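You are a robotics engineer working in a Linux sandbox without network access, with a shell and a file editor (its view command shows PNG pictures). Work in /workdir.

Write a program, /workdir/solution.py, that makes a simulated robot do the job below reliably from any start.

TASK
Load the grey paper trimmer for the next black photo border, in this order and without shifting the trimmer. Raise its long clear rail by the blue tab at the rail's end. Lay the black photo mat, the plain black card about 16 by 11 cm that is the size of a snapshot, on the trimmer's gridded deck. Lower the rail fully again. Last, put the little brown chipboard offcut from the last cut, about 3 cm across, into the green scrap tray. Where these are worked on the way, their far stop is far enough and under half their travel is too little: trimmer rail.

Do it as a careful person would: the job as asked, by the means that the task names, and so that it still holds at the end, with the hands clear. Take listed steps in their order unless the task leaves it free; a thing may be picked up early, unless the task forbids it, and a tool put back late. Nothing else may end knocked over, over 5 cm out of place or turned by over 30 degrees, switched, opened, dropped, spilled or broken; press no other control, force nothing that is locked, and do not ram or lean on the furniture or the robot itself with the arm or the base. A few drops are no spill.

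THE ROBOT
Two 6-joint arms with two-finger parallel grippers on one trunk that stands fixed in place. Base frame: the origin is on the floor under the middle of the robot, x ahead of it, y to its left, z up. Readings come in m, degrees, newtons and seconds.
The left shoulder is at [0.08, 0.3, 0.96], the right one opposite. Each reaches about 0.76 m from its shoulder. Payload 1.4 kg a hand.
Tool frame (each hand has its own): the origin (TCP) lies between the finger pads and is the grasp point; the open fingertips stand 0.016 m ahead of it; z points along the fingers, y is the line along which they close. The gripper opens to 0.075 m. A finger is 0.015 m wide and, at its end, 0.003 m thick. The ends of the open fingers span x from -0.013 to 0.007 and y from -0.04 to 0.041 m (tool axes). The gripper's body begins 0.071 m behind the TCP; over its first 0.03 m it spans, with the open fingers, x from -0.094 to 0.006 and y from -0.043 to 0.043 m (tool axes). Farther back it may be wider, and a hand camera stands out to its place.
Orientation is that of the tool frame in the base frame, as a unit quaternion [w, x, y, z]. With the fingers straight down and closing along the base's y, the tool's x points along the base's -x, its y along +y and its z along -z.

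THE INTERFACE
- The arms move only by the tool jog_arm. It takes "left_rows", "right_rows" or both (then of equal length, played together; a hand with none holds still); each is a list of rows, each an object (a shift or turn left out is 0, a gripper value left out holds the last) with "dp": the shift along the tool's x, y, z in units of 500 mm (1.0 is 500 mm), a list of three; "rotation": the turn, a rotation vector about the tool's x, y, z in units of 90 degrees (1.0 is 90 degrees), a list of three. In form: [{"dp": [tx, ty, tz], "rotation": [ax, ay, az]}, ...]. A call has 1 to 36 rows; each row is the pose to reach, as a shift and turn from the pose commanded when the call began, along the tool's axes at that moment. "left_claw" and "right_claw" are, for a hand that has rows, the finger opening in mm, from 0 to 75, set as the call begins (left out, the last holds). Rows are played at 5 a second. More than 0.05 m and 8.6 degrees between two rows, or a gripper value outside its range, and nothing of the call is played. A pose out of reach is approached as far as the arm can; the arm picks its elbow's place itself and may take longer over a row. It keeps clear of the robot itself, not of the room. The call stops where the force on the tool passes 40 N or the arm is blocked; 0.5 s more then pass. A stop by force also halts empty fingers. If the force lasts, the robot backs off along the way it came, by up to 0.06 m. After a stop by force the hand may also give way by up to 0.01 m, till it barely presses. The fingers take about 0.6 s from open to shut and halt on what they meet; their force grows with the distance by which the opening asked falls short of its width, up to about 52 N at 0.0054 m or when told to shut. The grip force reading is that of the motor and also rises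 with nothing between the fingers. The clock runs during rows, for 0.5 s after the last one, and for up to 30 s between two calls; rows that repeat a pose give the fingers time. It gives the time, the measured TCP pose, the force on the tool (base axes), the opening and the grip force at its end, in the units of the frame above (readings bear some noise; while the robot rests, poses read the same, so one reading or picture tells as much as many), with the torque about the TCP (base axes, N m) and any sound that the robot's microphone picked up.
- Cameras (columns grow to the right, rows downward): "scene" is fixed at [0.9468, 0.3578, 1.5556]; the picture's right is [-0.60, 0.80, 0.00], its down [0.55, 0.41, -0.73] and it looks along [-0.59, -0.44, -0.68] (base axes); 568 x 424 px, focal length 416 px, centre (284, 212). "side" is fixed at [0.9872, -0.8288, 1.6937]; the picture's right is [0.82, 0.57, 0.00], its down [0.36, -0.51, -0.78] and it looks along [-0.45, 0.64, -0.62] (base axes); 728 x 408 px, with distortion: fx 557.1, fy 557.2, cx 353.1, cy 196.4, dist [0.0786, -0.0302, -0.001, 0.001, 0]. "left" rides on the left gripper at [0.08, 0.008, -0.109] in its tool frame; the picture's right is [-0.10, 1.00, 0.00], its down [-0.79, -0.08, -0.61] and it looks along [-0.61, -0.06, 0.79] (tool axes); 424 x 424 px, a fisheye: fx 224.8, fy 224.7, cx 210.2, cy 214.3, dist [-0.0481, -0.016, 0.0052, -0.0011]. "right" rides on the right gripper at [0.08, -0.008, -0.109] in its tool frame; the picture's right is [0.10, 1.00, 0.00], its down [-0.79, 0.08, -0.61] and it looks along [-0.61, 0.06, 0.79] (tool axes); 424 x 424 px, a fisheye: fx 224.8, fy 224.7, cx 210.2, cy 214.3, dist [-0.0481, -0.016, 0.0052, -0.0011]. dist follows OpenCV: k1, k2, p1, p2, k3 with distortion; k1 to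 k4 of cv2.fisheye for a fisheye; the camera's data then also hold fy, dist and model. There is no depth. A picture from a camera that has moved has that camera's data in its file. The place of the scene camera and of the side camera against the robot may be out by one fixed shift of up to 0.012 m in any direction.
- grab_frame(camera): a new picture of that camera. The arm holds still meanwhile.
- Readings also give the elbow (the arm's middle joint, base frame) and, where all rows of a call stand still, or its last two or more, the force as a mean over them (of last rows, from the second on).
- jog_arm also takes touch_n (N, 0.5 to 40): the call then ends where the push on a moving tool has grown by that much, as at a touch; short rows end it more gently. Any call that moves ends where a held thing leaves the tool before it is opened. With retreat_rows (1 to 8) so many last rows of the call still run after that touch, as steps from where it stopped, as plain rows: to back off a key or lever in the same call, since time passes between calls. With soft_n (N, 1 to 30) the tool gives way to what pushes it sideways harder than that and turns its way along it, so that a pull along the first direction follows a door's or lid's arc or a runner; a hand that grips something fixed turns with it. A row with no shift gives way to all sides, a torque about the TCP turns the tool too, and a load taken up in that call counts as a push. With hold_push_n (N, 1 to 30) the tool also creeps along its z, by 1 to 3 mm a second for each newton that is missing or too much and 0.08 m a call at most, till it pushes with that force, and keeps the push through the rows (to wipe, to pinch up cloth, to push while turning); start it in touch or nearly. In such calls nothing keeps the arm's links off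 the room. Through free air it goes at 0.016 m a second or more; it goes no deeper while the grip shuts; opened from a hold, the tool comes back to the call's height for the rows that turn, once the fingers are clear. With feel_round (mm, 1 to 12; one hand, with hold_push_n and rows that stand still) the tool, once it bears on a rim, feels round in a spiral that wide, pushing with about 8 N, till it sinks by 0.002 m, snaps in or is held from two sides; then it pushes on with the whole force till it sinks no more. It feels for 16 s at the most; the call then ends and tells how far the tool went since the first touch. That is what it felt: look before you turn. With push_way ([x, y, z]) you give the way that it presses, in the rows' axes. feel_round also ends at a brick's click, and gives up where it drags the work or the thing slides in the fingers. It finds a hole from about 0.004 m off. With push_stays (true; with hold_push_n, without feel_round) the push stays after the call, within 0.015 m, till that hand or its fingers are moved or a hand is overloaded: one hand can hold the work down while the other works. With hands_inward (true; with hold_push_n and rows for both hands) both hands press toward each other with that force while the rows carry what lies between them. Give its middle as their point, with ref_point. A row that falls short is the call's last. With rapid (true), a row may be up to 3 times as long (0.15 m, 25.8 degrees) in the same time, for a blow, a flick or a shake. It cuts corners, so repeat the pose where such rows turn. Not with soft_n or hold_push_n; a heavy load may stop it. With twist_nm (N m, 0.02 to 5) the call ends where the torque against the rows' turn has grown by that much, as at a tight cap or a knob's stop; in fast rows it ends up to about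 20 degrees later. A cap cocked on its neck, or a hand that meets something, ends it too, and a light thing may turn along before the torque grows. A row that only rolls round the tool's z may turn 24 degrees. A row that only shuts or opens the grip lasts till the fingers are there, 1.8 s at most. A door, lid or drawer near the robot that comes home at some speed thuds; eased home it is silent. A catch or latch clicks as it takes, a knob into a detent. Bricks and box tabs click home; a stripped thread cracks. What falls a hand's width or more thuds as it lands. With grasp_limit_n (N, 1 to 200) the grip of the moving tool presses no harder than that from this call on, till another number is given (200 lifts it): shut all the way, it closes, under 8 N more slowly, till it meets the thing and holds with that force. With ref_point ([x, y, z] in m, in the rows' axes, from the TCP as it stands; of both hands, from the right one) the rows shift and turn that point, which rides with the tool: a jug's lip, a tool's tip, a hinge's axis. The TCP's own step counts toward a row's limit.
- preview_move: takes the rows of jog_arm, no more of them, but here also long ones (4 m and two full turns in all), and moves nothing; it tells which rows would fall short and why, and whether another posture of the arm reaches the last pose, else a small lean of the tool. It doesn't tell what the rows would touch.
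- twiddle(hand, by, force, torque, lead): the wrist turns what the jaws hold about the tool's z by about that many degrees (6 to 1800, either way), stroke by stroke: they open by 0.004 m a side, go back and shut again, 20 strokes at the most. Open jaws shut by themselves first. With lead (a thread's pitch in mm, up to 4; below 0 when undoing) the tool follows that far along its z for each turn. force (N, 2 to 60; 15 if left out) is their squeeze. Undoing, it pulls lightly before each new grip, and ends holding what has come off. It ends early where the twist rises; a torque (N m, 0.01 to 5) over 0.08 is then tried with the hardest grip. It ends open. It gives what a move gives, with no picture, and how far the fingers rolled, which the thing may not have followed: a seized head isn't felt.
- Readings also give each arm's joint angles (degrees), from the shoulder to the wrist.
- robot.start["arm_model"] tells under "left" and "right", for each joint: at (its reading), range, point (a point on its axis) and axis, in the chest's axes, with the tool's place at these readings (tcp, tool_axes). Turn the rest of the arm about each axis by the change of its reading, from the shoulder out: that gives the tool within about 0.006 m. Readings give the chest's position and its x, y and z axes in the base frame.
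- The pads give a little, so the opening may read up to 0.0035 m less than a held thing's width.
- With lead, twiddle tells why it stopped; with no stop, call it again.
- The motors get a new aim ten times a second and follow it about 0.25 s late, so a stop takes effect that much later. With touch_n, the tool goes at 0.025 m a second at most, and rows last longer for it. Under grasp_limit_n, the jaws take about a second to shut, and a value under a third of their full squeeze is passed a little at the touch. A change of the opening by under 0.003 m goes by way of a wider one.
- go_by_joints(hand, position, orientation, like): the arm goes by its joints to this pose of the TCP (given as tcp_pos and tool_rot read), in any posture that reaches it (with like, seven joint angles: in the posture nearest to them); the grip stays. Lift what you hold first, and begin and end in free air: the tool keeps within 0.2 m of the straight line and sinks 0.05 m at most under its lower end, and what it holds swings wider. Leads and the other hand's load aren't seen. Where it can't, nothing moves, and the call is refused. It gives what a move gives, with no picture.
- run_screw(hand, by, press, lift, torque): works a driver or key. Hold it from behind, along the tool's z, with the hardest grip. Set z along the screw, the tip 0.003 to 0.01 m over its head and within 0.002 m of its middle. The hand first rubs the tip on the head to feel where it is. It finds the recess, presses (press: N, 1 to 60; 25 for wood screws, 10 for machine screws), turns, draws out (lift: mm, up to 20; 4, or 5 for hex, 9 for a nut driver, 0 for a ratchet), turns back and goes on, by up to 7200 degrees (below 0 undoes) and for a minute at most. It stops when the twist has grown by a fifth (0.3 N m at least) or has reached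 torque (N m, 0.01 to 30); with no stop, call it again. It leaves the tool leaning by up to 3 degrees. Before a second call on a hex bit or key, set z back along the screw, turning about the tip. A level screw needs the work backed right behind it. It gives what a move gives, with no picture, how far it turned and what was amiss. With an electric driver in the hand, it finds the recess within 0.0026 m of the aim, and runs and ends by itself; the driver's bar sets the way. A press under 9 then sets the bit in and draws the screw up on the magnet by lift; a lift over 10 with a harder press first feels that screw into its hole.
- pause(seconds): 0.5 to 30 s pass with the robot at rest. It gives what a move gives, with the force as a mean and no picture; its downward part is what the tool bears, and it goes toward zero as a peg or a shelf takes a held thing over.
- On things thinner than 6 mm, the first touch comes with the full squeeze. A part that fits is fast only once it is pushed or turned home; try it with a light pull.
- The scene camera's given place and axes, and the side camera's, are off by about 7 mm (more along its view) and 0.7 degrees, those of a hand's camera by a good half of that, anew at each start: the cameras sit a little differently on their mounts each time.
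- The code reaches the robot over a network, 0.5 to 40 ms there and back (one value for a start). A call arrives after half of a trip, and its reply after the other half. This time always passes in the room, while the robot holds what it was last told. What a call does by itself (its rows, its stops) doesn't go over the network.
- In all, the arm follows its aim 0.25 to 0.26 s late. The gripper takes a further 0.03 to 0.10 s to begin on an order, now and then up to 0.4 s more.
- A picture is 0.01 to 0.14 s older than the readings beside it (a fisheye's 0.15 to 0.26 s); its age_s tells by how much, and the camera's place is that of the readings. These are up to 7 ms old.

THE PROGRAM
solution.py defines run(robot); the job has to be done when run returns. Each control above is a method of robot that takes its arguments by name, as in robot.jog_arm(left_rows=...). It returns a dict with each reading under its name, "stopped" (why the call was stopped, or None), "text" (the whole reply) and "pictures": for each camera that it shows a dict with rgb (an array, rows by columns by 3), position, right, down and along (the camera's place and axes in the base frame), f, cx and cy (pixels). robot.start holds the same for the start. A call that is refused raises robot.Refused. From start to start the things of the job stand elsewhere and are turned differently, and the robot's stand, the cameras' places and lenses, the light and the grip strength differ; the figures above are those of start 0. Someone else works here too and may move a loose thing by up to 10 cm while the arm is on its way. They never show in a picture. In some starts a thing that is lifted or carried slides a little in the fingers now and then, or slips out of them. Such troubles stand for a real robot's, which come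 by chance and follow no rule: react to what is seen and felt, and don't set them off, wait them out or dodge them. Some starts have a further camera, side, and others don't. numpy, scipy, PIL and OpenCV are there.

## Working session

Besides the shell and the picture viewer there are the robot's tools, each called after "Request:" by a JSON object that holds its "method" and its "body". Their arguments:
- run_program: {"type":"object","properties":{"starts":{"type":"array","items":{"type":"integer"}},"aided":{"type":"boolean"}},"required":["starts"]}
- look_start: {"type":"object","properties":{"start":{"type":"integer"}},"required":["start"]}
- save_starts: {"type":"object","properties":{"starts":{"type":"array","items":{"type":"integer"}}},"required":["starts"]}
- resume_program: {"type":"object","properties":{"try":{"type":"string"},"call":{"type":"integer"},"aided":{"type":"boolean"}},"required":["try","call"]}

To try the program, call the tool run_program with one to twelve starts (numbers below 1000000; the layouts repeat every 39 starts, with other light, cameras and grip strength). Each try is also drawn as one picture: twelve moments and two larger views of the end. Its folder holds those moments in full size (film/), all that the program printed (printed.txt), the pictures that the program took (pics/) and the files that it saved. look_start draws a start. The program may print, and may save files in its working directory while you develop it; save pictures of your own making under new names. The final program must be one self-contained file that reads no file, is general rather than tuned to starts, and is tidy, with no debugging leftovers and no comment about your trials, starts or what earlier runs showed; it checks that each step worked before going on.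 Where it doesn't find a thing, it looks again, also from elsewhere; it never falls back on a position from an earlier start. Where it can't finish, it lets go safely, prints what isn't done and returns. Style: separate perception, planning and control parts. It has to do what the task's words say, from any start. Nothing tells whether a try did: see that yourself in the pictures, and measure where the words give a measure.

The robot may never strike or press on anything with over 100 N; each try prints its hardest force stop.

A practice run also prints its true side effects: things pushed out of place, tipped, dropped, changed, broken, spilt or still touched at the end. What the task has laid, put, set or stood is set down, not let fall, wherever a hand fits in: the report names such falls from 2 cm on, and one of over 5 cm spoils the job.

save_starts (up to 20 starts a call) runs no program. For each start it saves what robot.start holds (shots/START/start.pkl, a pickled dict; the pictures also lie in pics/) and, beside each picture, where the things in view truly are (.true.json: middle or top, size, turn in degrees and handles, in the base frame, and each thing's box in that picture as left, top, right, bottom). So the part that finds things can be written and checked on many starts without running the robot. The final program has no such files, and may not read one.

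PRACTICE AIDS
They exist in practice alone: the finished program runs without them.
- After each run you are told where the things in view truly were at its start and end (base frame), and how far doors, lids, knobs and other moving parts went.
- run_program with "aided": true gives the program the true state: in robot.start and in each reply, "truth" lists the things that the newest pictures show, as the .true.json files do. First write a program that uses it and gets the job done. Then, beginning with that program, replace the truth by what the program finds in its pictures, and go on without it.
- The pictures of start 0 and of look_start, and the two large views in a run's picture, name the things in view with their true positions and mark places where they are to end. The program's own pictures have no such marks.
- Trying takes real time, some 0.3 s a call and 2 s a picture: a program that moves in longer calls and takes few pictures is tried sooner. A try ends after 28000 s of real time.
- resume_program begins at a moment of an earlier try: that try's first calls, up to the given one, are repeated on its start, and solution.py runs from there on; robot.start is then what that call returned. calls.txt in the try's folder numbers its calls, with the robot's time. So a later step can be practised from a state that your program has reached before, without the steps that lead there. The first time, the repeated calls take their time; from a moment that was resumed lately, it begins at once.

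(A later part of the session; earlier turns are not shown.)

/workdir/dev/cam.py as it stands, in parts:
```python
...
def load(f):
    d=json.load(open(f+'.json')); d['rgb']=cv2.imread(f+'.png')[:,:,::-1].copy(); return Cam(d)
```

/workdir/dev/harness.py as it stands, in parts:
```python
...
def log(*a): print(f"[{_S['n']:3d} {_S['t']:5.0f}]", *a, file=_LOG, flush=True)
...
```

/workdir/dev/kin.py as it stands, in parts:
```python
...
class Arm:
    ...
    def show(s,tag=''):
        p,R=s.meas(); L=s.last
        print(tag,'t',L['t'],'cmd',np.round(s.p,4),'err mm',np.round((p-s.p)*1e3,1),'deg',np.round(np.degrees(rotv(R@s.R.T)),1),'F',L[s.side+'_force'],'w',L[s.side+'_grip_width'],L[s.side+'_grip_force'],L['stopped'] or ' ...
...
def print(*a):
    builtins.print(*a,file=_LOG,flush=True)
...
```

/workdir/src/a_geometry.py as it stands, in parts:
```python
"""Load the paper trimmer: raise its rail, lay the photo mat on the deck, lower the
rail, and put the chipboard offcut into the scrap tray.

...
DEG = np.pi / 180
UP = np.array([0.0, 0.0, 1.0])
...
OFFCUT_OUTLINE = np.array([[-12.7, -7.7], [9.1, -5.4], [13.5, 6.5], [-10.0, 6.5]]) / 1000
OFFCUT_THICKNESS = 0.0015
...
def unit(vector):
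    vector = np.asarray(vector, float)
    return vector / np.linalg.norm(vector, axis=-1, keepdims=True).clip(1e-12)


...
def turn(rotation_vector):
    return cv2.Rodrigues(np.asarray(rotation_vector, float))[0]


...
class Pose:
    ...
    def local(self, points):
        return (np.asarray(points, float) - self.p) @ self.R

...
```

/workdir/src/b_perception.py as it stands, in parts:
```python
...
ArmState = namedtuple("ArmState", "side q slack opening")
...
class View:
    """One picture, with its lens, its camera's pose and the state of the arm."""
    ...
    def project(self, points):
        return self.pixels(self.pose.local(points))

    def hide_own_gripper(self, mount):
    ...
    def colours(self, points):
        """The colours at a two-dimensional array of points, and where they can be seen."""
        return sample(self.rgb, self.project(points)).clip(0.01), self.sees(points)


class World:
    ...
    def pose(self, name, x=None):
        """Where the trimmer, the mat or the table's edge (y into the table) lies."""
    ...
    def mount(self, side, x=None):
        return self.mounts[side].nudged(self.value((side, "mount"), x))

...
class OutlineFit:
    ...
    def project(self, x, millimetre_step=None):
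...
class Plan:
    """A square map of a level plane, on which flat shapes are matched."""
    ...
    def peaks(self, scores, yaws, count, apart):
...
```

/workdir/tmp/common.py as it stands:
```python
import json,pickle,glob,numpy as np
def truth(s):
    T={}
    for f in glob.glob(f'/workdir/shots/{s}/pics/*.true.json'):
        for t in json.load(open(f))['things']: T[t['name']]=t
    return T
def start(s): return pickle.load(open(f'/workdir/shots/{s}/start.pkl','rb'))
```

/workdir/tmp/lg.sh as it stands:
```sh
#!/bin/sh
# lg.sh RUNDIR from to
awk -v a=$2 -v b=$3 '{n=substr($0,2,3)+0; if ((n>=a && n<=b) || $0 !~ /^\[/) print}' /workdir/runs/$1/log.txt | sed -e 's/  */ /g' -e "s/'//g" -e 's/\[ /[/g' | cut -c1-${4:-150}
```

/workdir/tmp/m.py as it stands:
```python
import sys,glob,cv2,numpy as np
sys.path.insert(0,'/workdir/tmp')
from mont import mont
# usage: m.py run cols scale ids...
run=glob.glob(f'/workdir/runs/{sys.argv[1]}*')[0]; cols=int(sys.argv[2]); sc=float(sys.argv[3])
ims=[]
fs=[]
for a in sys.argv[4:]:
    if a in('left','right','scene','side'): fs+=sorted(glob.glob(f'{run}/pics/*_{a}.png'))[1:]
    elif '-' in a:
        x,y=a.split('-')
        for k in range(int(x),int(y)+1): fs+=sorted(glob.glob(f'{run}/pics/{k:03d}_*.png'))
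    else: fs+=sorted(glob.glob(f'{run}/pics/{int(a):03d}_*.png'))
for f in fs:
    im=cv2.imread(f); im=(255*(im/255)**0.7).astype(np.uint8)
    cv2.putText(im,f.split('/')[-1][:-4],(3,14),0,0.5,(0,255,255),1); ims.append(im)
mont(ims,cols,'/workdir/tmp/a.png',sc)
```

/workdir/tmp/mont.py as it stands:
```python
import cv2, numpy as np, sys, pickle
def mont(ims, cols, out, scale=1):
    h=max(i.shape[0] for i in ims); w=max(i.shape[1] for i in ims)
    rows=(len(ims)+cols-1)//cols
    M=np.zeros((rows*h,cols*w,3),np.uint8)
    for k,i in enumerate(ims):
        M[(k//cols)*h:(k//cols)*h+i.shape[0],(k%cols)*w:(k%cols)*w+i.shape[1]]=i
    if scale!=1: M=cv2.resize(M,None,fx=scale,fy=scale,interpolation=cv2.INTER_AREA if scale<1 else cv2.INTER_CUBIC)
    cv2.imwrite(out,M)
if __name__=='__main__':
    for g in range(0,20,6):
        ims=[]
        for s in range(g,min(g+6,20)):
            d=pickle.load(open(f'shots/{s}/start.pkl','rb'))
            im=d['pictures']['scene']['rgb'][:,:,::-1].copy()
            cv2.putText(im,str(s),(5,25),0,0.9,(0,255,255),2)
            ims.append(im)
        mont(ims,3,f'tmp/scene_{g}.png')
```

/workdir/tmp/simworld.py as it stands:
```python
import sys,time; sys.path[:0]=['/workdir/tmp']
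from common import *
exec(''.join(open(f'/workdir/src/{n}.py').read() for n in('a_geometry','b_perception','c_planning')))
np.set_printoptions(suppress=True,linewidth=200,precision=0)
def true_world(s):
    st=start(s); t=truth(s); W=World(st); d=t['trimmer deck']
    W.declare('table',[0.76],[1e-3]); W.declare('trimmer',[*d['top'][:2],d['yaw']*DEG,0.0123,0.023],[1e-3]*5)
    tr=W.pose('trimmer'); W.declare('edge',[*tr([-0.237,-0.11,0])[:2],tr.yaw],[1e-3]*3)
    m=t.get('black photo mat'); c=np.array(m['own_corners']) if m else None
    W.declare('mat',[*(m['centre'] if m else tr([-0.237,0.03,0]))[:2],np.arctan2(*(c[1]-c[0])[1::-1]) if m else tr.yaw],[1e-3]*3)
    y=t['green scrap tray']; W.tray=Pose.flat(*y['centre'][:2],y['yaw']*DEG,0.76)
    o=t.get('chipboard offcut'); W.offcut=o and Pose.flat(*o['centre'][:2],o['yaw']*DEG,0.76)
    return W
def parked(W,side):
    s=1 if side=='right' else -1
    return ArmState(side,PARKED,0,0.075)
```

View /workdir/tmp/a.png

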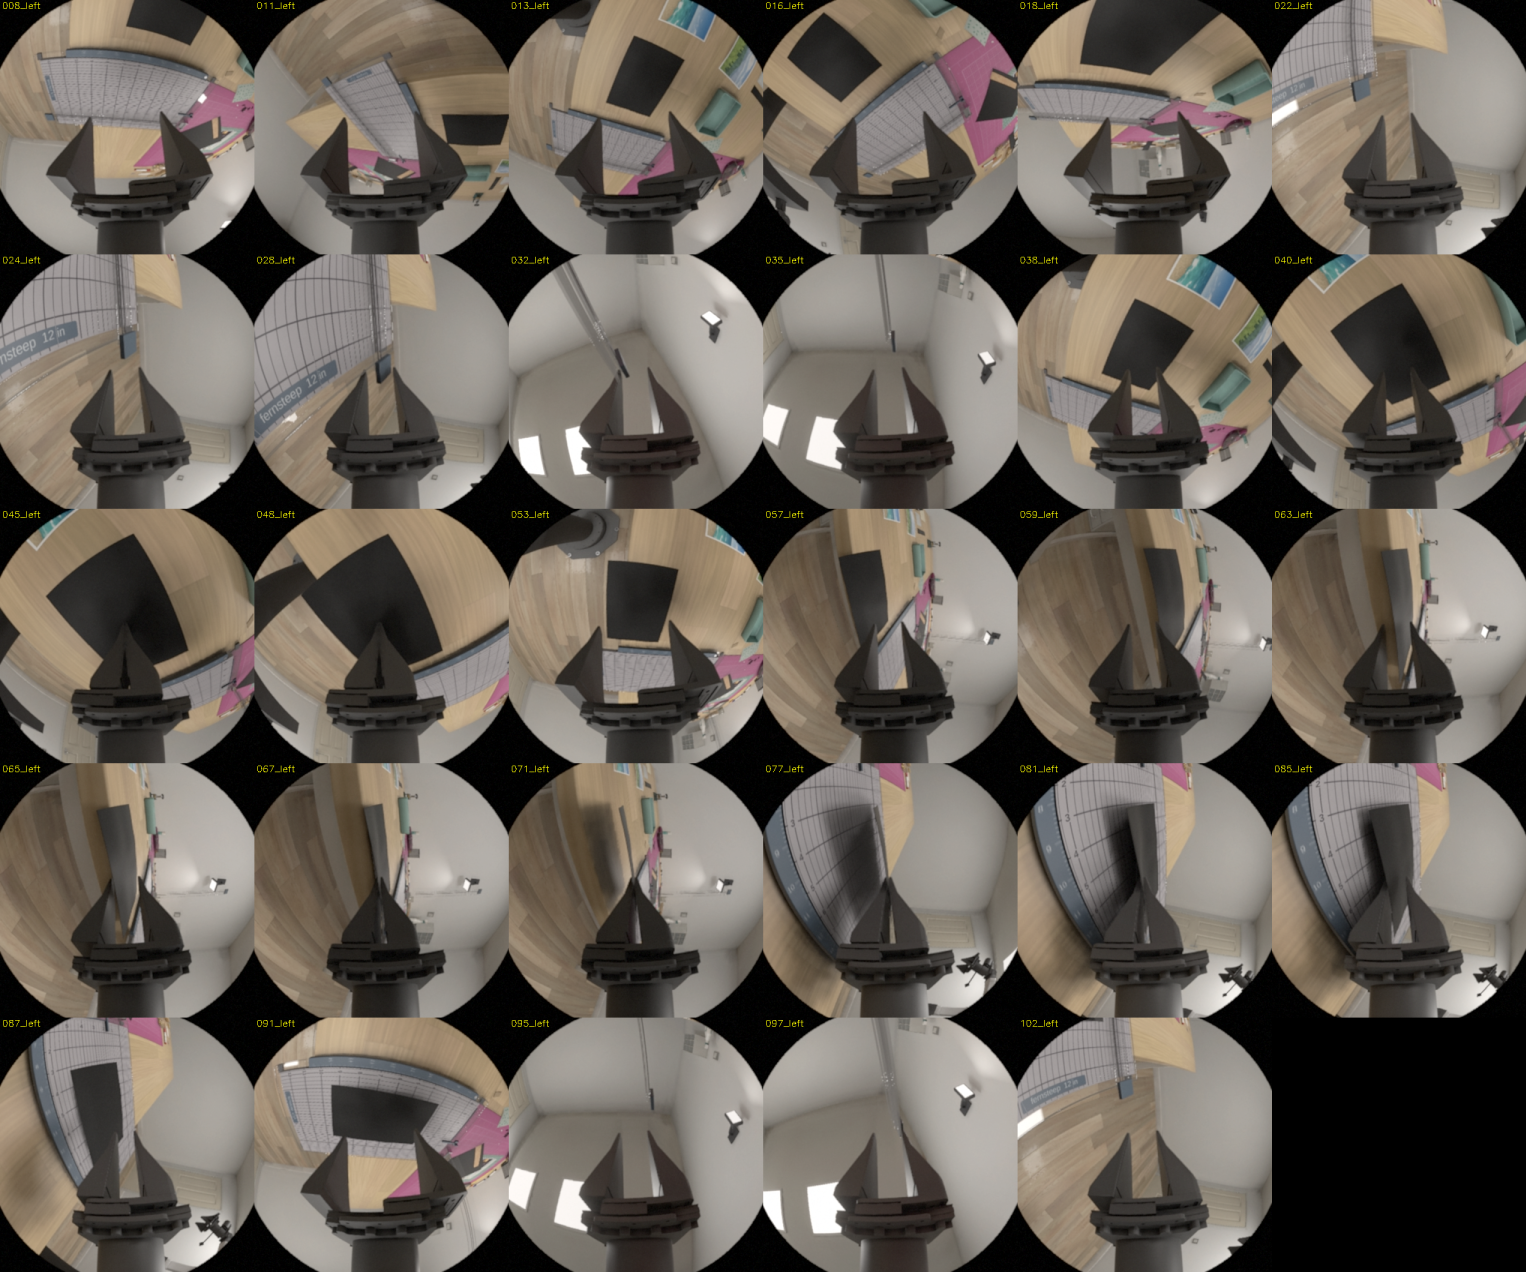

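```bash
cd /workdir && tmp/lg.sh 008_start2 26 62 | grep -v "absorb\|plan_\|find_"; tmp/lg.sh 008_start2 76 90 | grep -v absorb; python tmp/m.py 008_start2 4 0.8 53-69
```

```text
[26 44] raise_rail>settle l tip [65.7 -185. 8.1] miss [-0.5 -1.1 -1.1] F [-2.5, 3.7, 1.3] w 28.3 0.1 
[27 45] raise_rail>settle l tip [66.6 -183.5 9.9] miss [0.9 2. 1.2] F [0.1, 0.7, -2.2] w 28.3 0.1 
[28 46] raise_rail>settle l tip [66.4 -184.4 10.3] miss [0.1 -0.4 1.4] F [2.5, -4.5, -2.5] w 28.3 0.1 
[30 55] raise_rail>swing_rail>trace l tip [63.3 82. 372.9] miss [-0.2 -157.9 -8.2] F [-3.2, 0.9, -1.4] w 28.3 0.1 
[31 58] raise_rail>swing_rail>trace l tip [63.6 245.1 384.6] miss [0.2 2.5 4.1] F [4.5, -2.0, 2.0] w 28.3 0.1 
[32 58] TRUE trimmer rail {now: 99.1}
[32 58] TRUE trimmer deck {top: [0.528, -0.062, 0.771], yaw: -45.0}
[33 61] raise_rail>trace l tip [4.3 232.3 381.7] miss [0.5 -0.1 0.1] F [7.9, -1.9, 4.3] w 28.3 0.0 
[34 61] TRUE trimmer rail {now: 97.4}
[35 66] lay_mat>locate_mat>look_at>travel l tip [-266.3 24.5 90.1] miss [-2.5 -0.4 -0.7] F [3.7, -2.3, -1.3] w 28.3 0.2 
[37 70] lay_mat>slide_mat>travel l tip [-235. 31.6 40.5] miss [1.5 2.1 0.4] F [-2.3, 0.6, 1.8] w 28.3 0.0 
[39 73] lay_mat>slide_mat>grip l tip [-234.4 31.6 38.6] miss [2.3 2.1 -1.4] F [0.1, -0.5, 0.8] w 0.0 24.5 
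[40 76] lay_mat>slide_mat>trace l tip [-236.5 30.6 1.8] miss [0.5 -0.6 1.6] F [-0.2, 0.0, 4.3] w 0.0 25.2 
[41 77] lay_mat>slide_mat>trace l tip [-236.7 31. 1.5] miss [0.3 -0.4 1.2] F [-0.8, 0.9, 5.6] w 0.0 25.6 
[42 77] TRUE black photo mat {centre: [0.382, 0.127, 0.761], top_z: 0.761, yaw: -47, cz: [0, 0, 1, 0]}
[43 82] lay_mat>slide_mat>trace l tip [-210.5 -82.4 2.7] miss [-0.7 3.3 2.4] F [-1.9, 4.3, 4.9] w 0.0 25.0 
[44 82] TRUE black photo mat {centre: [0.321, 0.03, 0.76], top_z: 0.761, yaw: -45, cz: [-1, -1, 1, 0]}
[45 83] lay_mat>slide_mat>trace l tip [-211.4 -81.7 38.4] miss [-0.7 3.6 -1. ] F [0.2, -0.2, -2.0] w 0.0 25.4 
[46 85] lay_mat>slide_mat>grip l tip [-210.5 -82.5 39.4] miss [0.2 2.9 -0.1] F [1.0, -1.6, -2.2] w 74.9 0.1 
[47 90] lay_mat>locate_mat>look_at>travel l tip [-236.9 -82.7 90.4] miss [0.3 -0.4 -0.4] F [1.4, -0.8, -1.3] w 74.9 0.1 
[48 90] TRUE black photo mat {centre: [0.32, 0.03, 0.762], top_z: 0.764, yaw: -45, cz: [-1, -1, 0, 0]}
[49 94] lay_mat>grip l tip [-236.6 -82.8 92.5] miss [1. -0.6 1.8] F [2.2, -2.2, -0.3] w 64.0 0.1 
[50 97] lay_mat>travel l tip [-209.4 -182.6 65.2] miss [0.7 -0. -0.3] F [0.3, 6.7, -0.5] w 64.0 0.1 
[52 100] lay_mat>trace l tip [-210.9 -185. -17.2] miss [-0.3 0.7 -0.7] F [-3.0, 6.6, 1.0] w 64.0 0.0 
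[54 104] lay_mat>trace l tip [-211.2 -97.9 -8.1] miss [-0.7 0.4 -1.7] F [-0.1, -3.9, -1.1] w 64.0 0.0 
[55 104] TRUE black photo mat {centre: [0.342, 0.06, 0.762], top_z: 0.764, yaw: -43, cz: [0, 0, 0, 0]}
[56 107] lay_mat>trace l tip [-210.5 -82.5 58. ] miss [0.5 -0.8 -2.2] F [0.2, -1.7, -1.8] w 64.0 0.0 
[58 111] lay_mat>grip l tip [-209.8 -82.6 60.7] miss [1.1 -0.7 0.7] F [-0.5, -2.4, -1.2] w 0.0 31.2 
[62 114] lay_mat>trace l tip [-210.9 -81.4 98.5] miss [0.1 0.5 -1.5] F [-0.2, 0.1, -1.5] w 0.0 31.1 
[76 129] lay_mat>trace l tip [-68.4 0.4 73.9] miss [-0.5 0.4 -2.8] F [1.9, -1.1, -3.7] w 17.8 0.1 
[78 131] lay_mat>grip l tip [-69.4 0.1 72.9] miss [-1.5 0.3 -3.8] F [-0.1, -1.3, -2.4] w 74.9 0.0 
[79 137] lay_mat>locate_mat>look_at>travel l tip [-45.6 -5.3 82.1] miss [0.2 0.6 -0.8] F [-7.8, 6.1, -0.7] w 74.9 0.0 
[80 137] find_mat => False 0.4s
[81 142] lower_rail>travel l tip [3.6 234.6 383.1] miss [-0.3 2.2 1.2] F [5.0, 0.1, 2.1] w 74.9 0.1 
[82 144] lower_rail>grip l tip [3.9 234.6 380.7] miss [0.2 2. -0.8] F [7.3, -0.6, 2.6] w 28.0 0.0 
[83 144] TRUE trimmer rail {now: 100.0}
[83 144] TRUE trimmer deck {top: [0.534, -0.053, 0.771], yaw: -47.0}
[84 147] lower_rail>trace l tip [59.6 237.6 390.4] miss [-1.3 0.5 5. ] F [-1.7, 1.7, 0.7] w 28.0 0.1 
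[85 147] TRUE trimmer deck {top: [0.535, -0.053, 0.772], yaw: -47.0}
[86 156] lower_rail>swing_rail>trace l tip [64.8 -149.4 167.3] miss [-2.1 38.3 157.3] F [-2.8, 5.9, -0.2] w 28.0 0.0 
[87 160] lower_rail>swing_rail>trace l tip [66.9 -183.1 10.3] miss [0.4 0.1 0.9] F [-1.5, 3.3, 2.5] w 28.0 0.1 
[88 163] lower_rail>trace l tip [65.2 -211.4 51.2] miss [-0.7 2.9 -6.4] F [1.8, -3.5, -2.7] w 28.0 0.1 
[89 163] TRUE trimmer rail {now: 85.4}
[89 163] TRUE trimmer deck {top: [0.535, -0.052, 0.771], yaw: -47.0}
[89 163] END cpu 24
```

View /workdir/tmp/a.png

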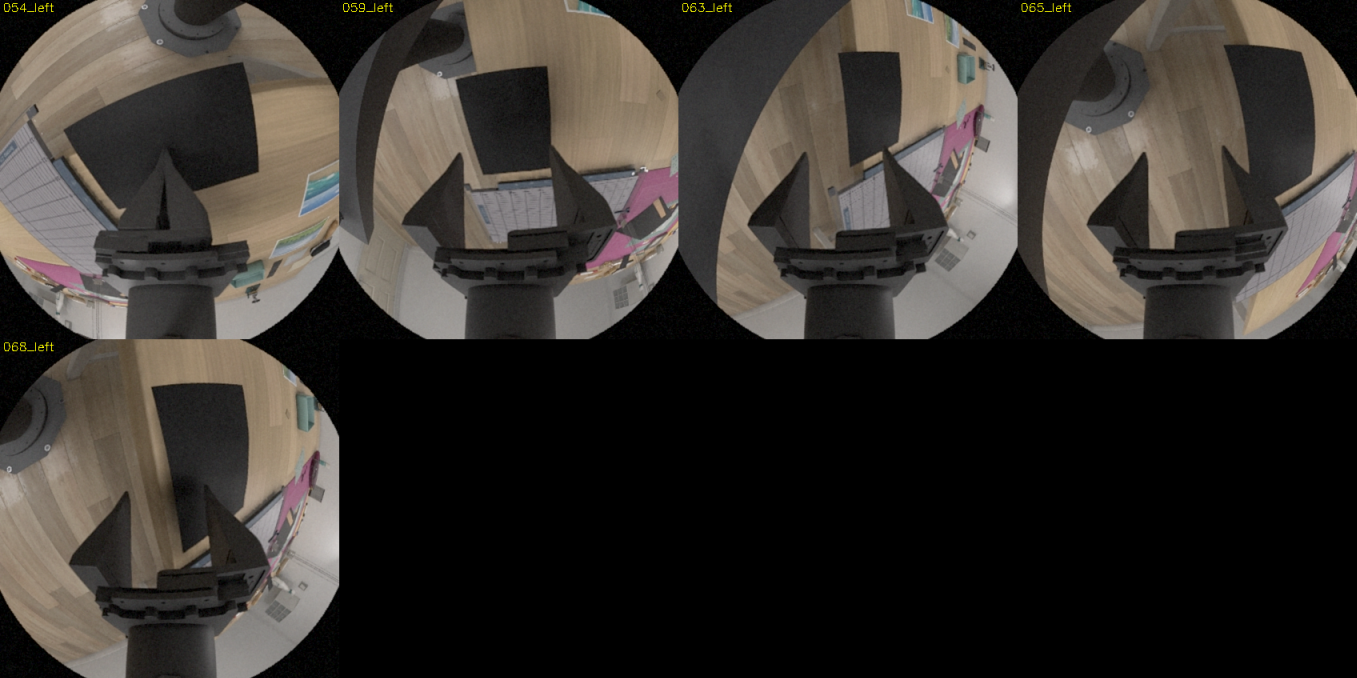

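```bash
cd /workdir && python - <<'E'
import sys,cv2; sys.path[:0]=['/workdir/tmp']
from common import *
from mont import mont
ims=[]
for s in range(39):
    im=start(s)['pictures']['left']['rgb'][...,::-1]
    t={x['name']:x for x in json.load(open(f'shots/{s}/pics/000_left.true.json'))['things']}.get('chipboard offcut')
    if t and 'box' in t:
        b=t['box']; c=cv2.getRectSubPix(im,(56,56),((b[0]+b[2])/2,(b[1]+b[3])/2)); c=(c*(150/np.median(c[14:42,14:42]))).clip(0,255).astype(np.uint8)
    else: c=np.zeros((56,56,3),np.uint8)
    c=cv2.resize(c,None,fx=2.6,fy=2.6,interpolation=cv2.INTER_CUBIC); cv2.putText(c,str(s),(2,14),0,0.5,(0,0,255)); ims.append(c)
mont(ims,10,'tmp/a.png')
E
```

```text
(no output)
```

View /workdir/tmp/a.png

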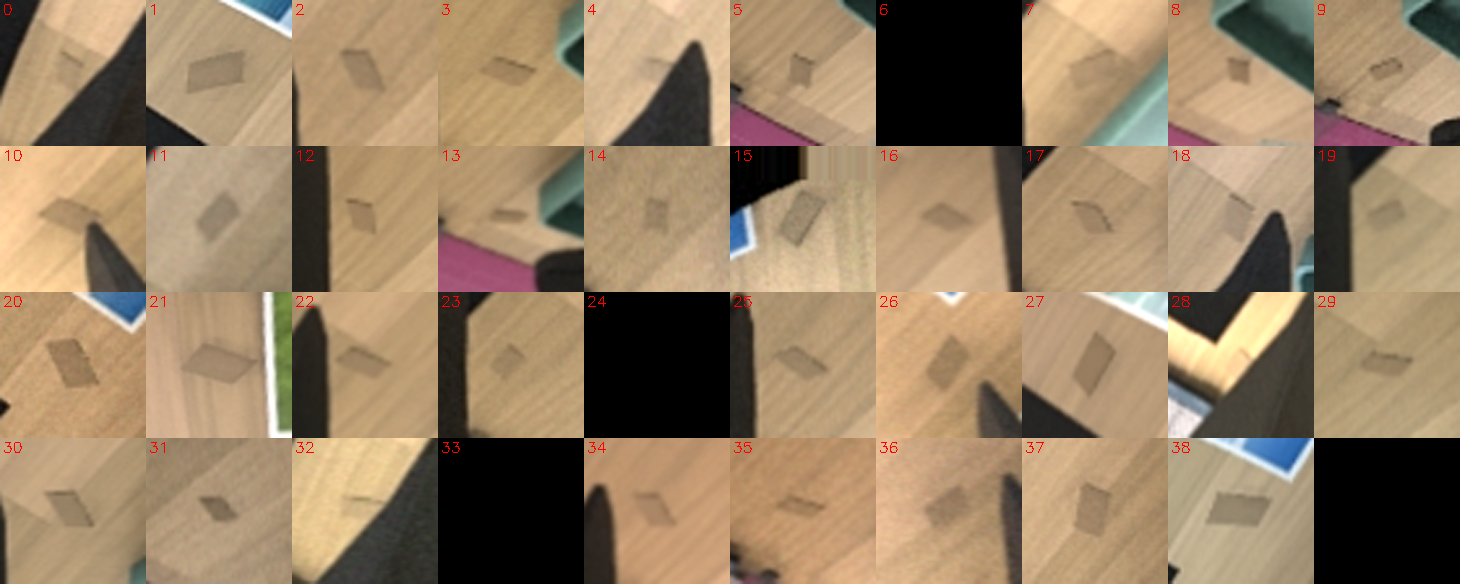

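```bash
cd /workdir && cat >> src/b_perception.py <<'E'


def offcut_stencils(cell, yaw):
    """For each side of the offcut, a kernel that gives how much lighter it is outside."""
    half = int(0.019 / cell)
    points = np.stack(np.meshgrid(*[cell * np.arange(-half, half + 1)] * 2), -1)
    corners, kernels = OFFCUT_OUTLINE @ turn(yaw * UP)[:2, :2].T, []
    for a, b in zip(corners, np.roll(corners, -1, 0)):
        along, out = (points - (a + b) / 2) @ unit(b - a), (points - a) @ (unit(b - a)[::-1] * [1, -1])
        length = (0.5 + (0.46 * np.linalg.norm(b - a) - np.abs(along)) / cell).clip(0, 1)
        outer, inner = (length * np.exp(-0.5 * ((out - at) / 0.0007) ** 2) for at in (0.0018, -0.0007))
        kernels.append((outer / outer.sum() - inner / inner.sum()).astype(np.float32))
    return kernels


def offcut_candidates(world, views, centre, radius, count=1):
    """The places on bare table that look most like the offcut: (contrast, pose). It has
    nearly the wood's colour, so all four of its sides have to show."""
    cell, step = (0.001, 10 * DEG) if radius > 0.05 else (0.0005, 3 * DEG)
    plan = Plan(centre, world.table_z + OFFCUT_THICKNESS / 2, radius, cell)
    yaws = np.arange(0, np.pi, step)
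    stencils = [offcut_stencils(cell, yaw) for yaw in yaws]
    on_table = world.pose("edge").local(plan.points)[..., 1] > 0
    total, weights = np.zeros((len(yaws), *on_table.shape), np.float32), 0.1
    for view in views:
        rgb, seen = view.colours(plan.points)
        red, green, blue = np.moveaxis(np.log(cv2.GaussianBlur(rgb, (0, 0), 0.001 / cell)), -1, 0)
        wood = (seen & on_table & (red > -1) & (red > blue + 0.12) & (green > blue + 0.04)
                & (red > green - 0.02) & (red < green + 0.42))
        rays = view.pose.p - plan.points
        sharpness = (0.045 * rays[..., 2] / np.linalg.norm(rays, axis=-1) ** 3).clip(0, 1)
        weight = sharpness * (cv2.blur(wood.astype(np.float32), (int(0.027 / cell),) * 2) > 0.95)
        x, y, width, height = cv2.boundingRect((weight > 0.05).astype(np.uint8))
        light, pad = np.log(rgb @ np.float32([0.6, 0.4, 0])), len(stencils[0][0])
        window = np.s_[max(y - pad, 0):y + height + pad, max(x - pad, 0):x + width + pad]
        for layer, kernels in zip(total, stencils):
            sides = np.array([cv2.filter2D(light[window], -1, kernel) for kernel in kernels]).clip(-0.1, 0.08)
            score = cv2.dilate((sides.min(0) + sides.mean(0)) / 2, np.ones((3, 3), np.uint8))
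            layer[window] += weight[window] * score
        weights = weights + weight
    return plan.peaks(total / weights, yaws, count, 0.02)
E
sed -i 's/^OFFCUT_OUTLINE = .*/OFFCUT_OUTLINE = np.array([[-13.0, -7.1], [9.7, -6.2], [13.0, 7.1], [-9.7, 6.2]]) \/ 1000/' src/a_geometry.py
cat > tmp/t_off.py <<'E'
from simworld import *
out=[]
for s in range(39):
    t={x['name']:x for x in json.load(open(f'/workdir/shots/{s}/pics/000_left.true.json'))['things']}.get('chipboard offcut')
    W=true_world(s); st=start(s); v=View('left',st['pictures']['left'],ArmState('left',W.kinematics['left'].home,0,0.075)); v.hide_own_gripper(W.mount('left'))
    t0=time.time(); c=offcut_candidates(W,[v],W.pose('trimmer')([-0.25,0.12,0]),0.3,3)
    b=t.get('box') if t else None
    hit=[b is not None and np.abs(v.project(p.p)-[(b[0]+b[2])/2,(b[1]+b[3])/2]).max()<5 for _,p in c]
    out.append(f"{s}:"+" ".join(f"{x*1e3:.0f}{'*' if h else ''}" for (x,p),h in zip(c,hit)))
print(" | ".join(out),time.time()-t0)
E
cd tmp; python t_off.py
```

```text
0:67 55 31 | 1:71* 58 36 | 2:65* 64 50 | 3:59* 59 51 | 4:64 36 29 | 5:58* 29 29 | 6:23 17 12 | 7:59 58 41* | 8:54* 48 35 | 9:60 51* 48 | 10:54 41 38 | 11:67* 63 59 | 12:62 57* 51 | 13:58 46 29 | 14:62 56 46* | 15:51* 33 32 | 16:57 54* 48 | 17:56 53* 45 | 18:65 64 53 | 19:57 46* 37 | 20:70* 62 56 | 21:71* 25 22 | 22:62 57* 54 | 23:56 34 32 | 24:58 27 24 | 25:63* 59 48 | 26:57 44 31 | 27:69* 66 64 | 28:63 54 52 | 29:57 57* 53 | 30:64* 62 51 | 31:62 57* 56 | 32:65 62 35 | 33:62 43 37 | 34:58* 30 28 | 35:58* 56 43 | 36:57* 46 32 | 37:69* 62 50 | 38:70* 62 49 1.738616704940796
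```

```bash
cd /workdir && cat > tmp/t_off.py <<'E'
from simworld import *
from mont import mont
out=[]; ims=[]
for s in range(39):
    t={x['name']:x for x in json.load(open(f'/workdir/shots/{s}/pics/000_left.true.json'))['things']}.get('chipboard offcut')
    W=true_world(s); st=start(s); v=View('left',st['pictures']['left'],ArmState('left',W.kinematics['left'].home,0,0.075)); v.hide_own_gripper(W.mount('left'))
    t0=time.time(); c=offcut_candidates(W,[v],W.pose('trimmer')([-0.25,0.12,0]),0.3,2)
    b=t.get('box') if t else None
    hit=[b is not None and np.abs(v.project(p.p)-[(b[0]+b[2])/2,(b[1]+b[3])/2]).max()<5 for _,p in c]
    out.append(f"{s}:"+" ".join(f"{x*1e3:.0f}{'*' if h else ''}" for (x,p),h in zip(c,hit)))
    for (x,p),h in zip(c,hit):
        if not h:
            im=(v.colours(p(Plan([0,0],0,0.04,0.0006).points))[0][::-1,:,::-1]*150).clip(0,255).astype(np.uint8).copy(); cv2.putText(im,f'{s} {x*1e3:.0f}',(2,14),0,0.5,(0,0,255)); ims.append((x,im))
print(" | ".join(out),time.time()-t0)
ims.sort(key=lambda a:-a[0]); mont([a[1] for a in ims[:20]],10,'/workdir/tmp/a.png')
E
cd tmp; python t_off.py >/dev/null
```

```text
(no output)
```

View /workdir/tmp/a.png

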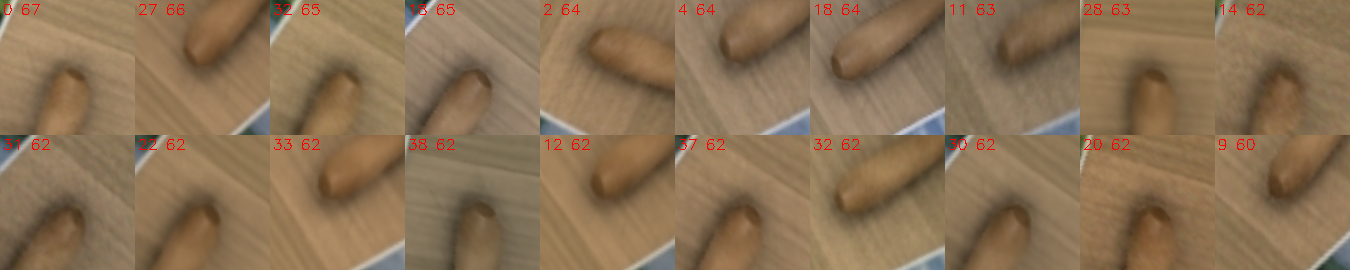

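```bash
cd /workdir && python - <<'E'
p='src/b_perception.py'; s=open(p).read()
a=s.index('def offcut_candidates(')
s=s[:a]+'''def offcut_candidates(world, views, centre, radius, count=1):
    """The places on bare table that look most like the offcut: (contrast, pose). It has nearly
    the wood's colour, so all four sides have to show, round a plain and duller inside."""
    cell, step = (0.001, 10 * DEG) if radius > 0.05 else (0.0005, 3 * DEG)
    plan = Plan(centre, world.table_z + OFFCUT_THICKNESS / 2, radius, cell)
    yaws = np.arange(0, np.pi, step)
    stencils = [offcut_stencils(cell, yaw) for yaw in yaws]
    on_table = world.pose("edge").local(plan.points)[..., 1] > 0

    def mean(image, width):
        return cv2.blur(image.astype(np.float32), (int(width / cell) | 1,) * 2)

    def spread(image, width):
        return np.sqrt(np.abs(mean(image ** 2, width) - mean(image, width) ** 2))

    total, weights = np.zeros((len(yaws), *on_table.shape), np.float32), 0.1
    for view in views:
        rgb, seen = view.colours(plan.points)
        red, green, blue = np.moveaxis(np.log(mean(rgb, 0.003)), -1, 0)
        wood = (seen & on_table & (red > -1) & (red > blue + 0.12) & (green > blue + 0.04)
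                & (red > green - 0.02) & (red < green + 0.42))
        rays = view.pose.p - plan.points
        sharpness = (0.045 * rays[..., 2] / np.linalg.norm(rays, axis=-1) ** 3).clip(0, 1)
        weight = sharpness * (mean(wood, 0.025) > 0.93)
        light = np.log(np.where(wood, rgb @ np.float32([0.6, 0.4, 0]), np.exp(np.median(red))))
        doubt = (0.5 * (mean(red - blue, 0.01) - mean(red - blue, 0.025)).clip(0)
                 + (spread(light, 0.008) - 0.025).clip(0) + 0.3 * (spread(light, 0.025) - 0.1).clip(0))
        x, y, width, height = cv2.boundingRect((weight > 0.05).astype(np.uint8))
        pad = len(stencils[0][0])
        window = np.s_[max(y - pad, 0):y + height + pad, max(x - pad, 0):x + width + pad]
        for layer, kernels in zip(total, stencils):
            sides = np.array([cv2.filter2D(light[window], -1, kernel) for kernel in kernels]).clip(-0.1, 0.08)
            score = (sides.min(0) + sides.mean(0)) / 2 - doubt[window]
            layer[window] += weight[window] * cv2.dilate(score, np.ones((3, 3), np.uint8))
        weights = weights + weight
    return plan.peaks(total / weights, yaws, count, 0.02)
'''
open(p,'w').write(s)
E
cd tmp; python t_off.py
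```

```text
0:36 21 | 1:70* 19 | 2:65* 22 | 3:57* 19 | 4:19 18 | 5:57* 22 | 6:19 11 | 7:41* 17 | 8:36* 23 | 9:49* 19 | 10:22 20 | 11:67* 20 | 12:57* 30 | 13:16 15 | 14:46* 25 | 15:30* 23 | 16:54* 19 | 17:53* 20 | 18:30 20 | 19:46* 17 | 20:65* 36 | 21:71* 30 | 22:23 23* | 23:22 19 | 24:19 16 | 25:63* 20 | 26:51* 20 | 27:59* 20 | 28:21 18 | 29:52* 23 | 30:64* 20 | 31:44* 22 | 32:22 21 | 33:26 18 | 34:58* 16 | 35:54* 24 | 36:57* 20 | 37:69* 21 | 38:60* 28 1.8124916553497314
```

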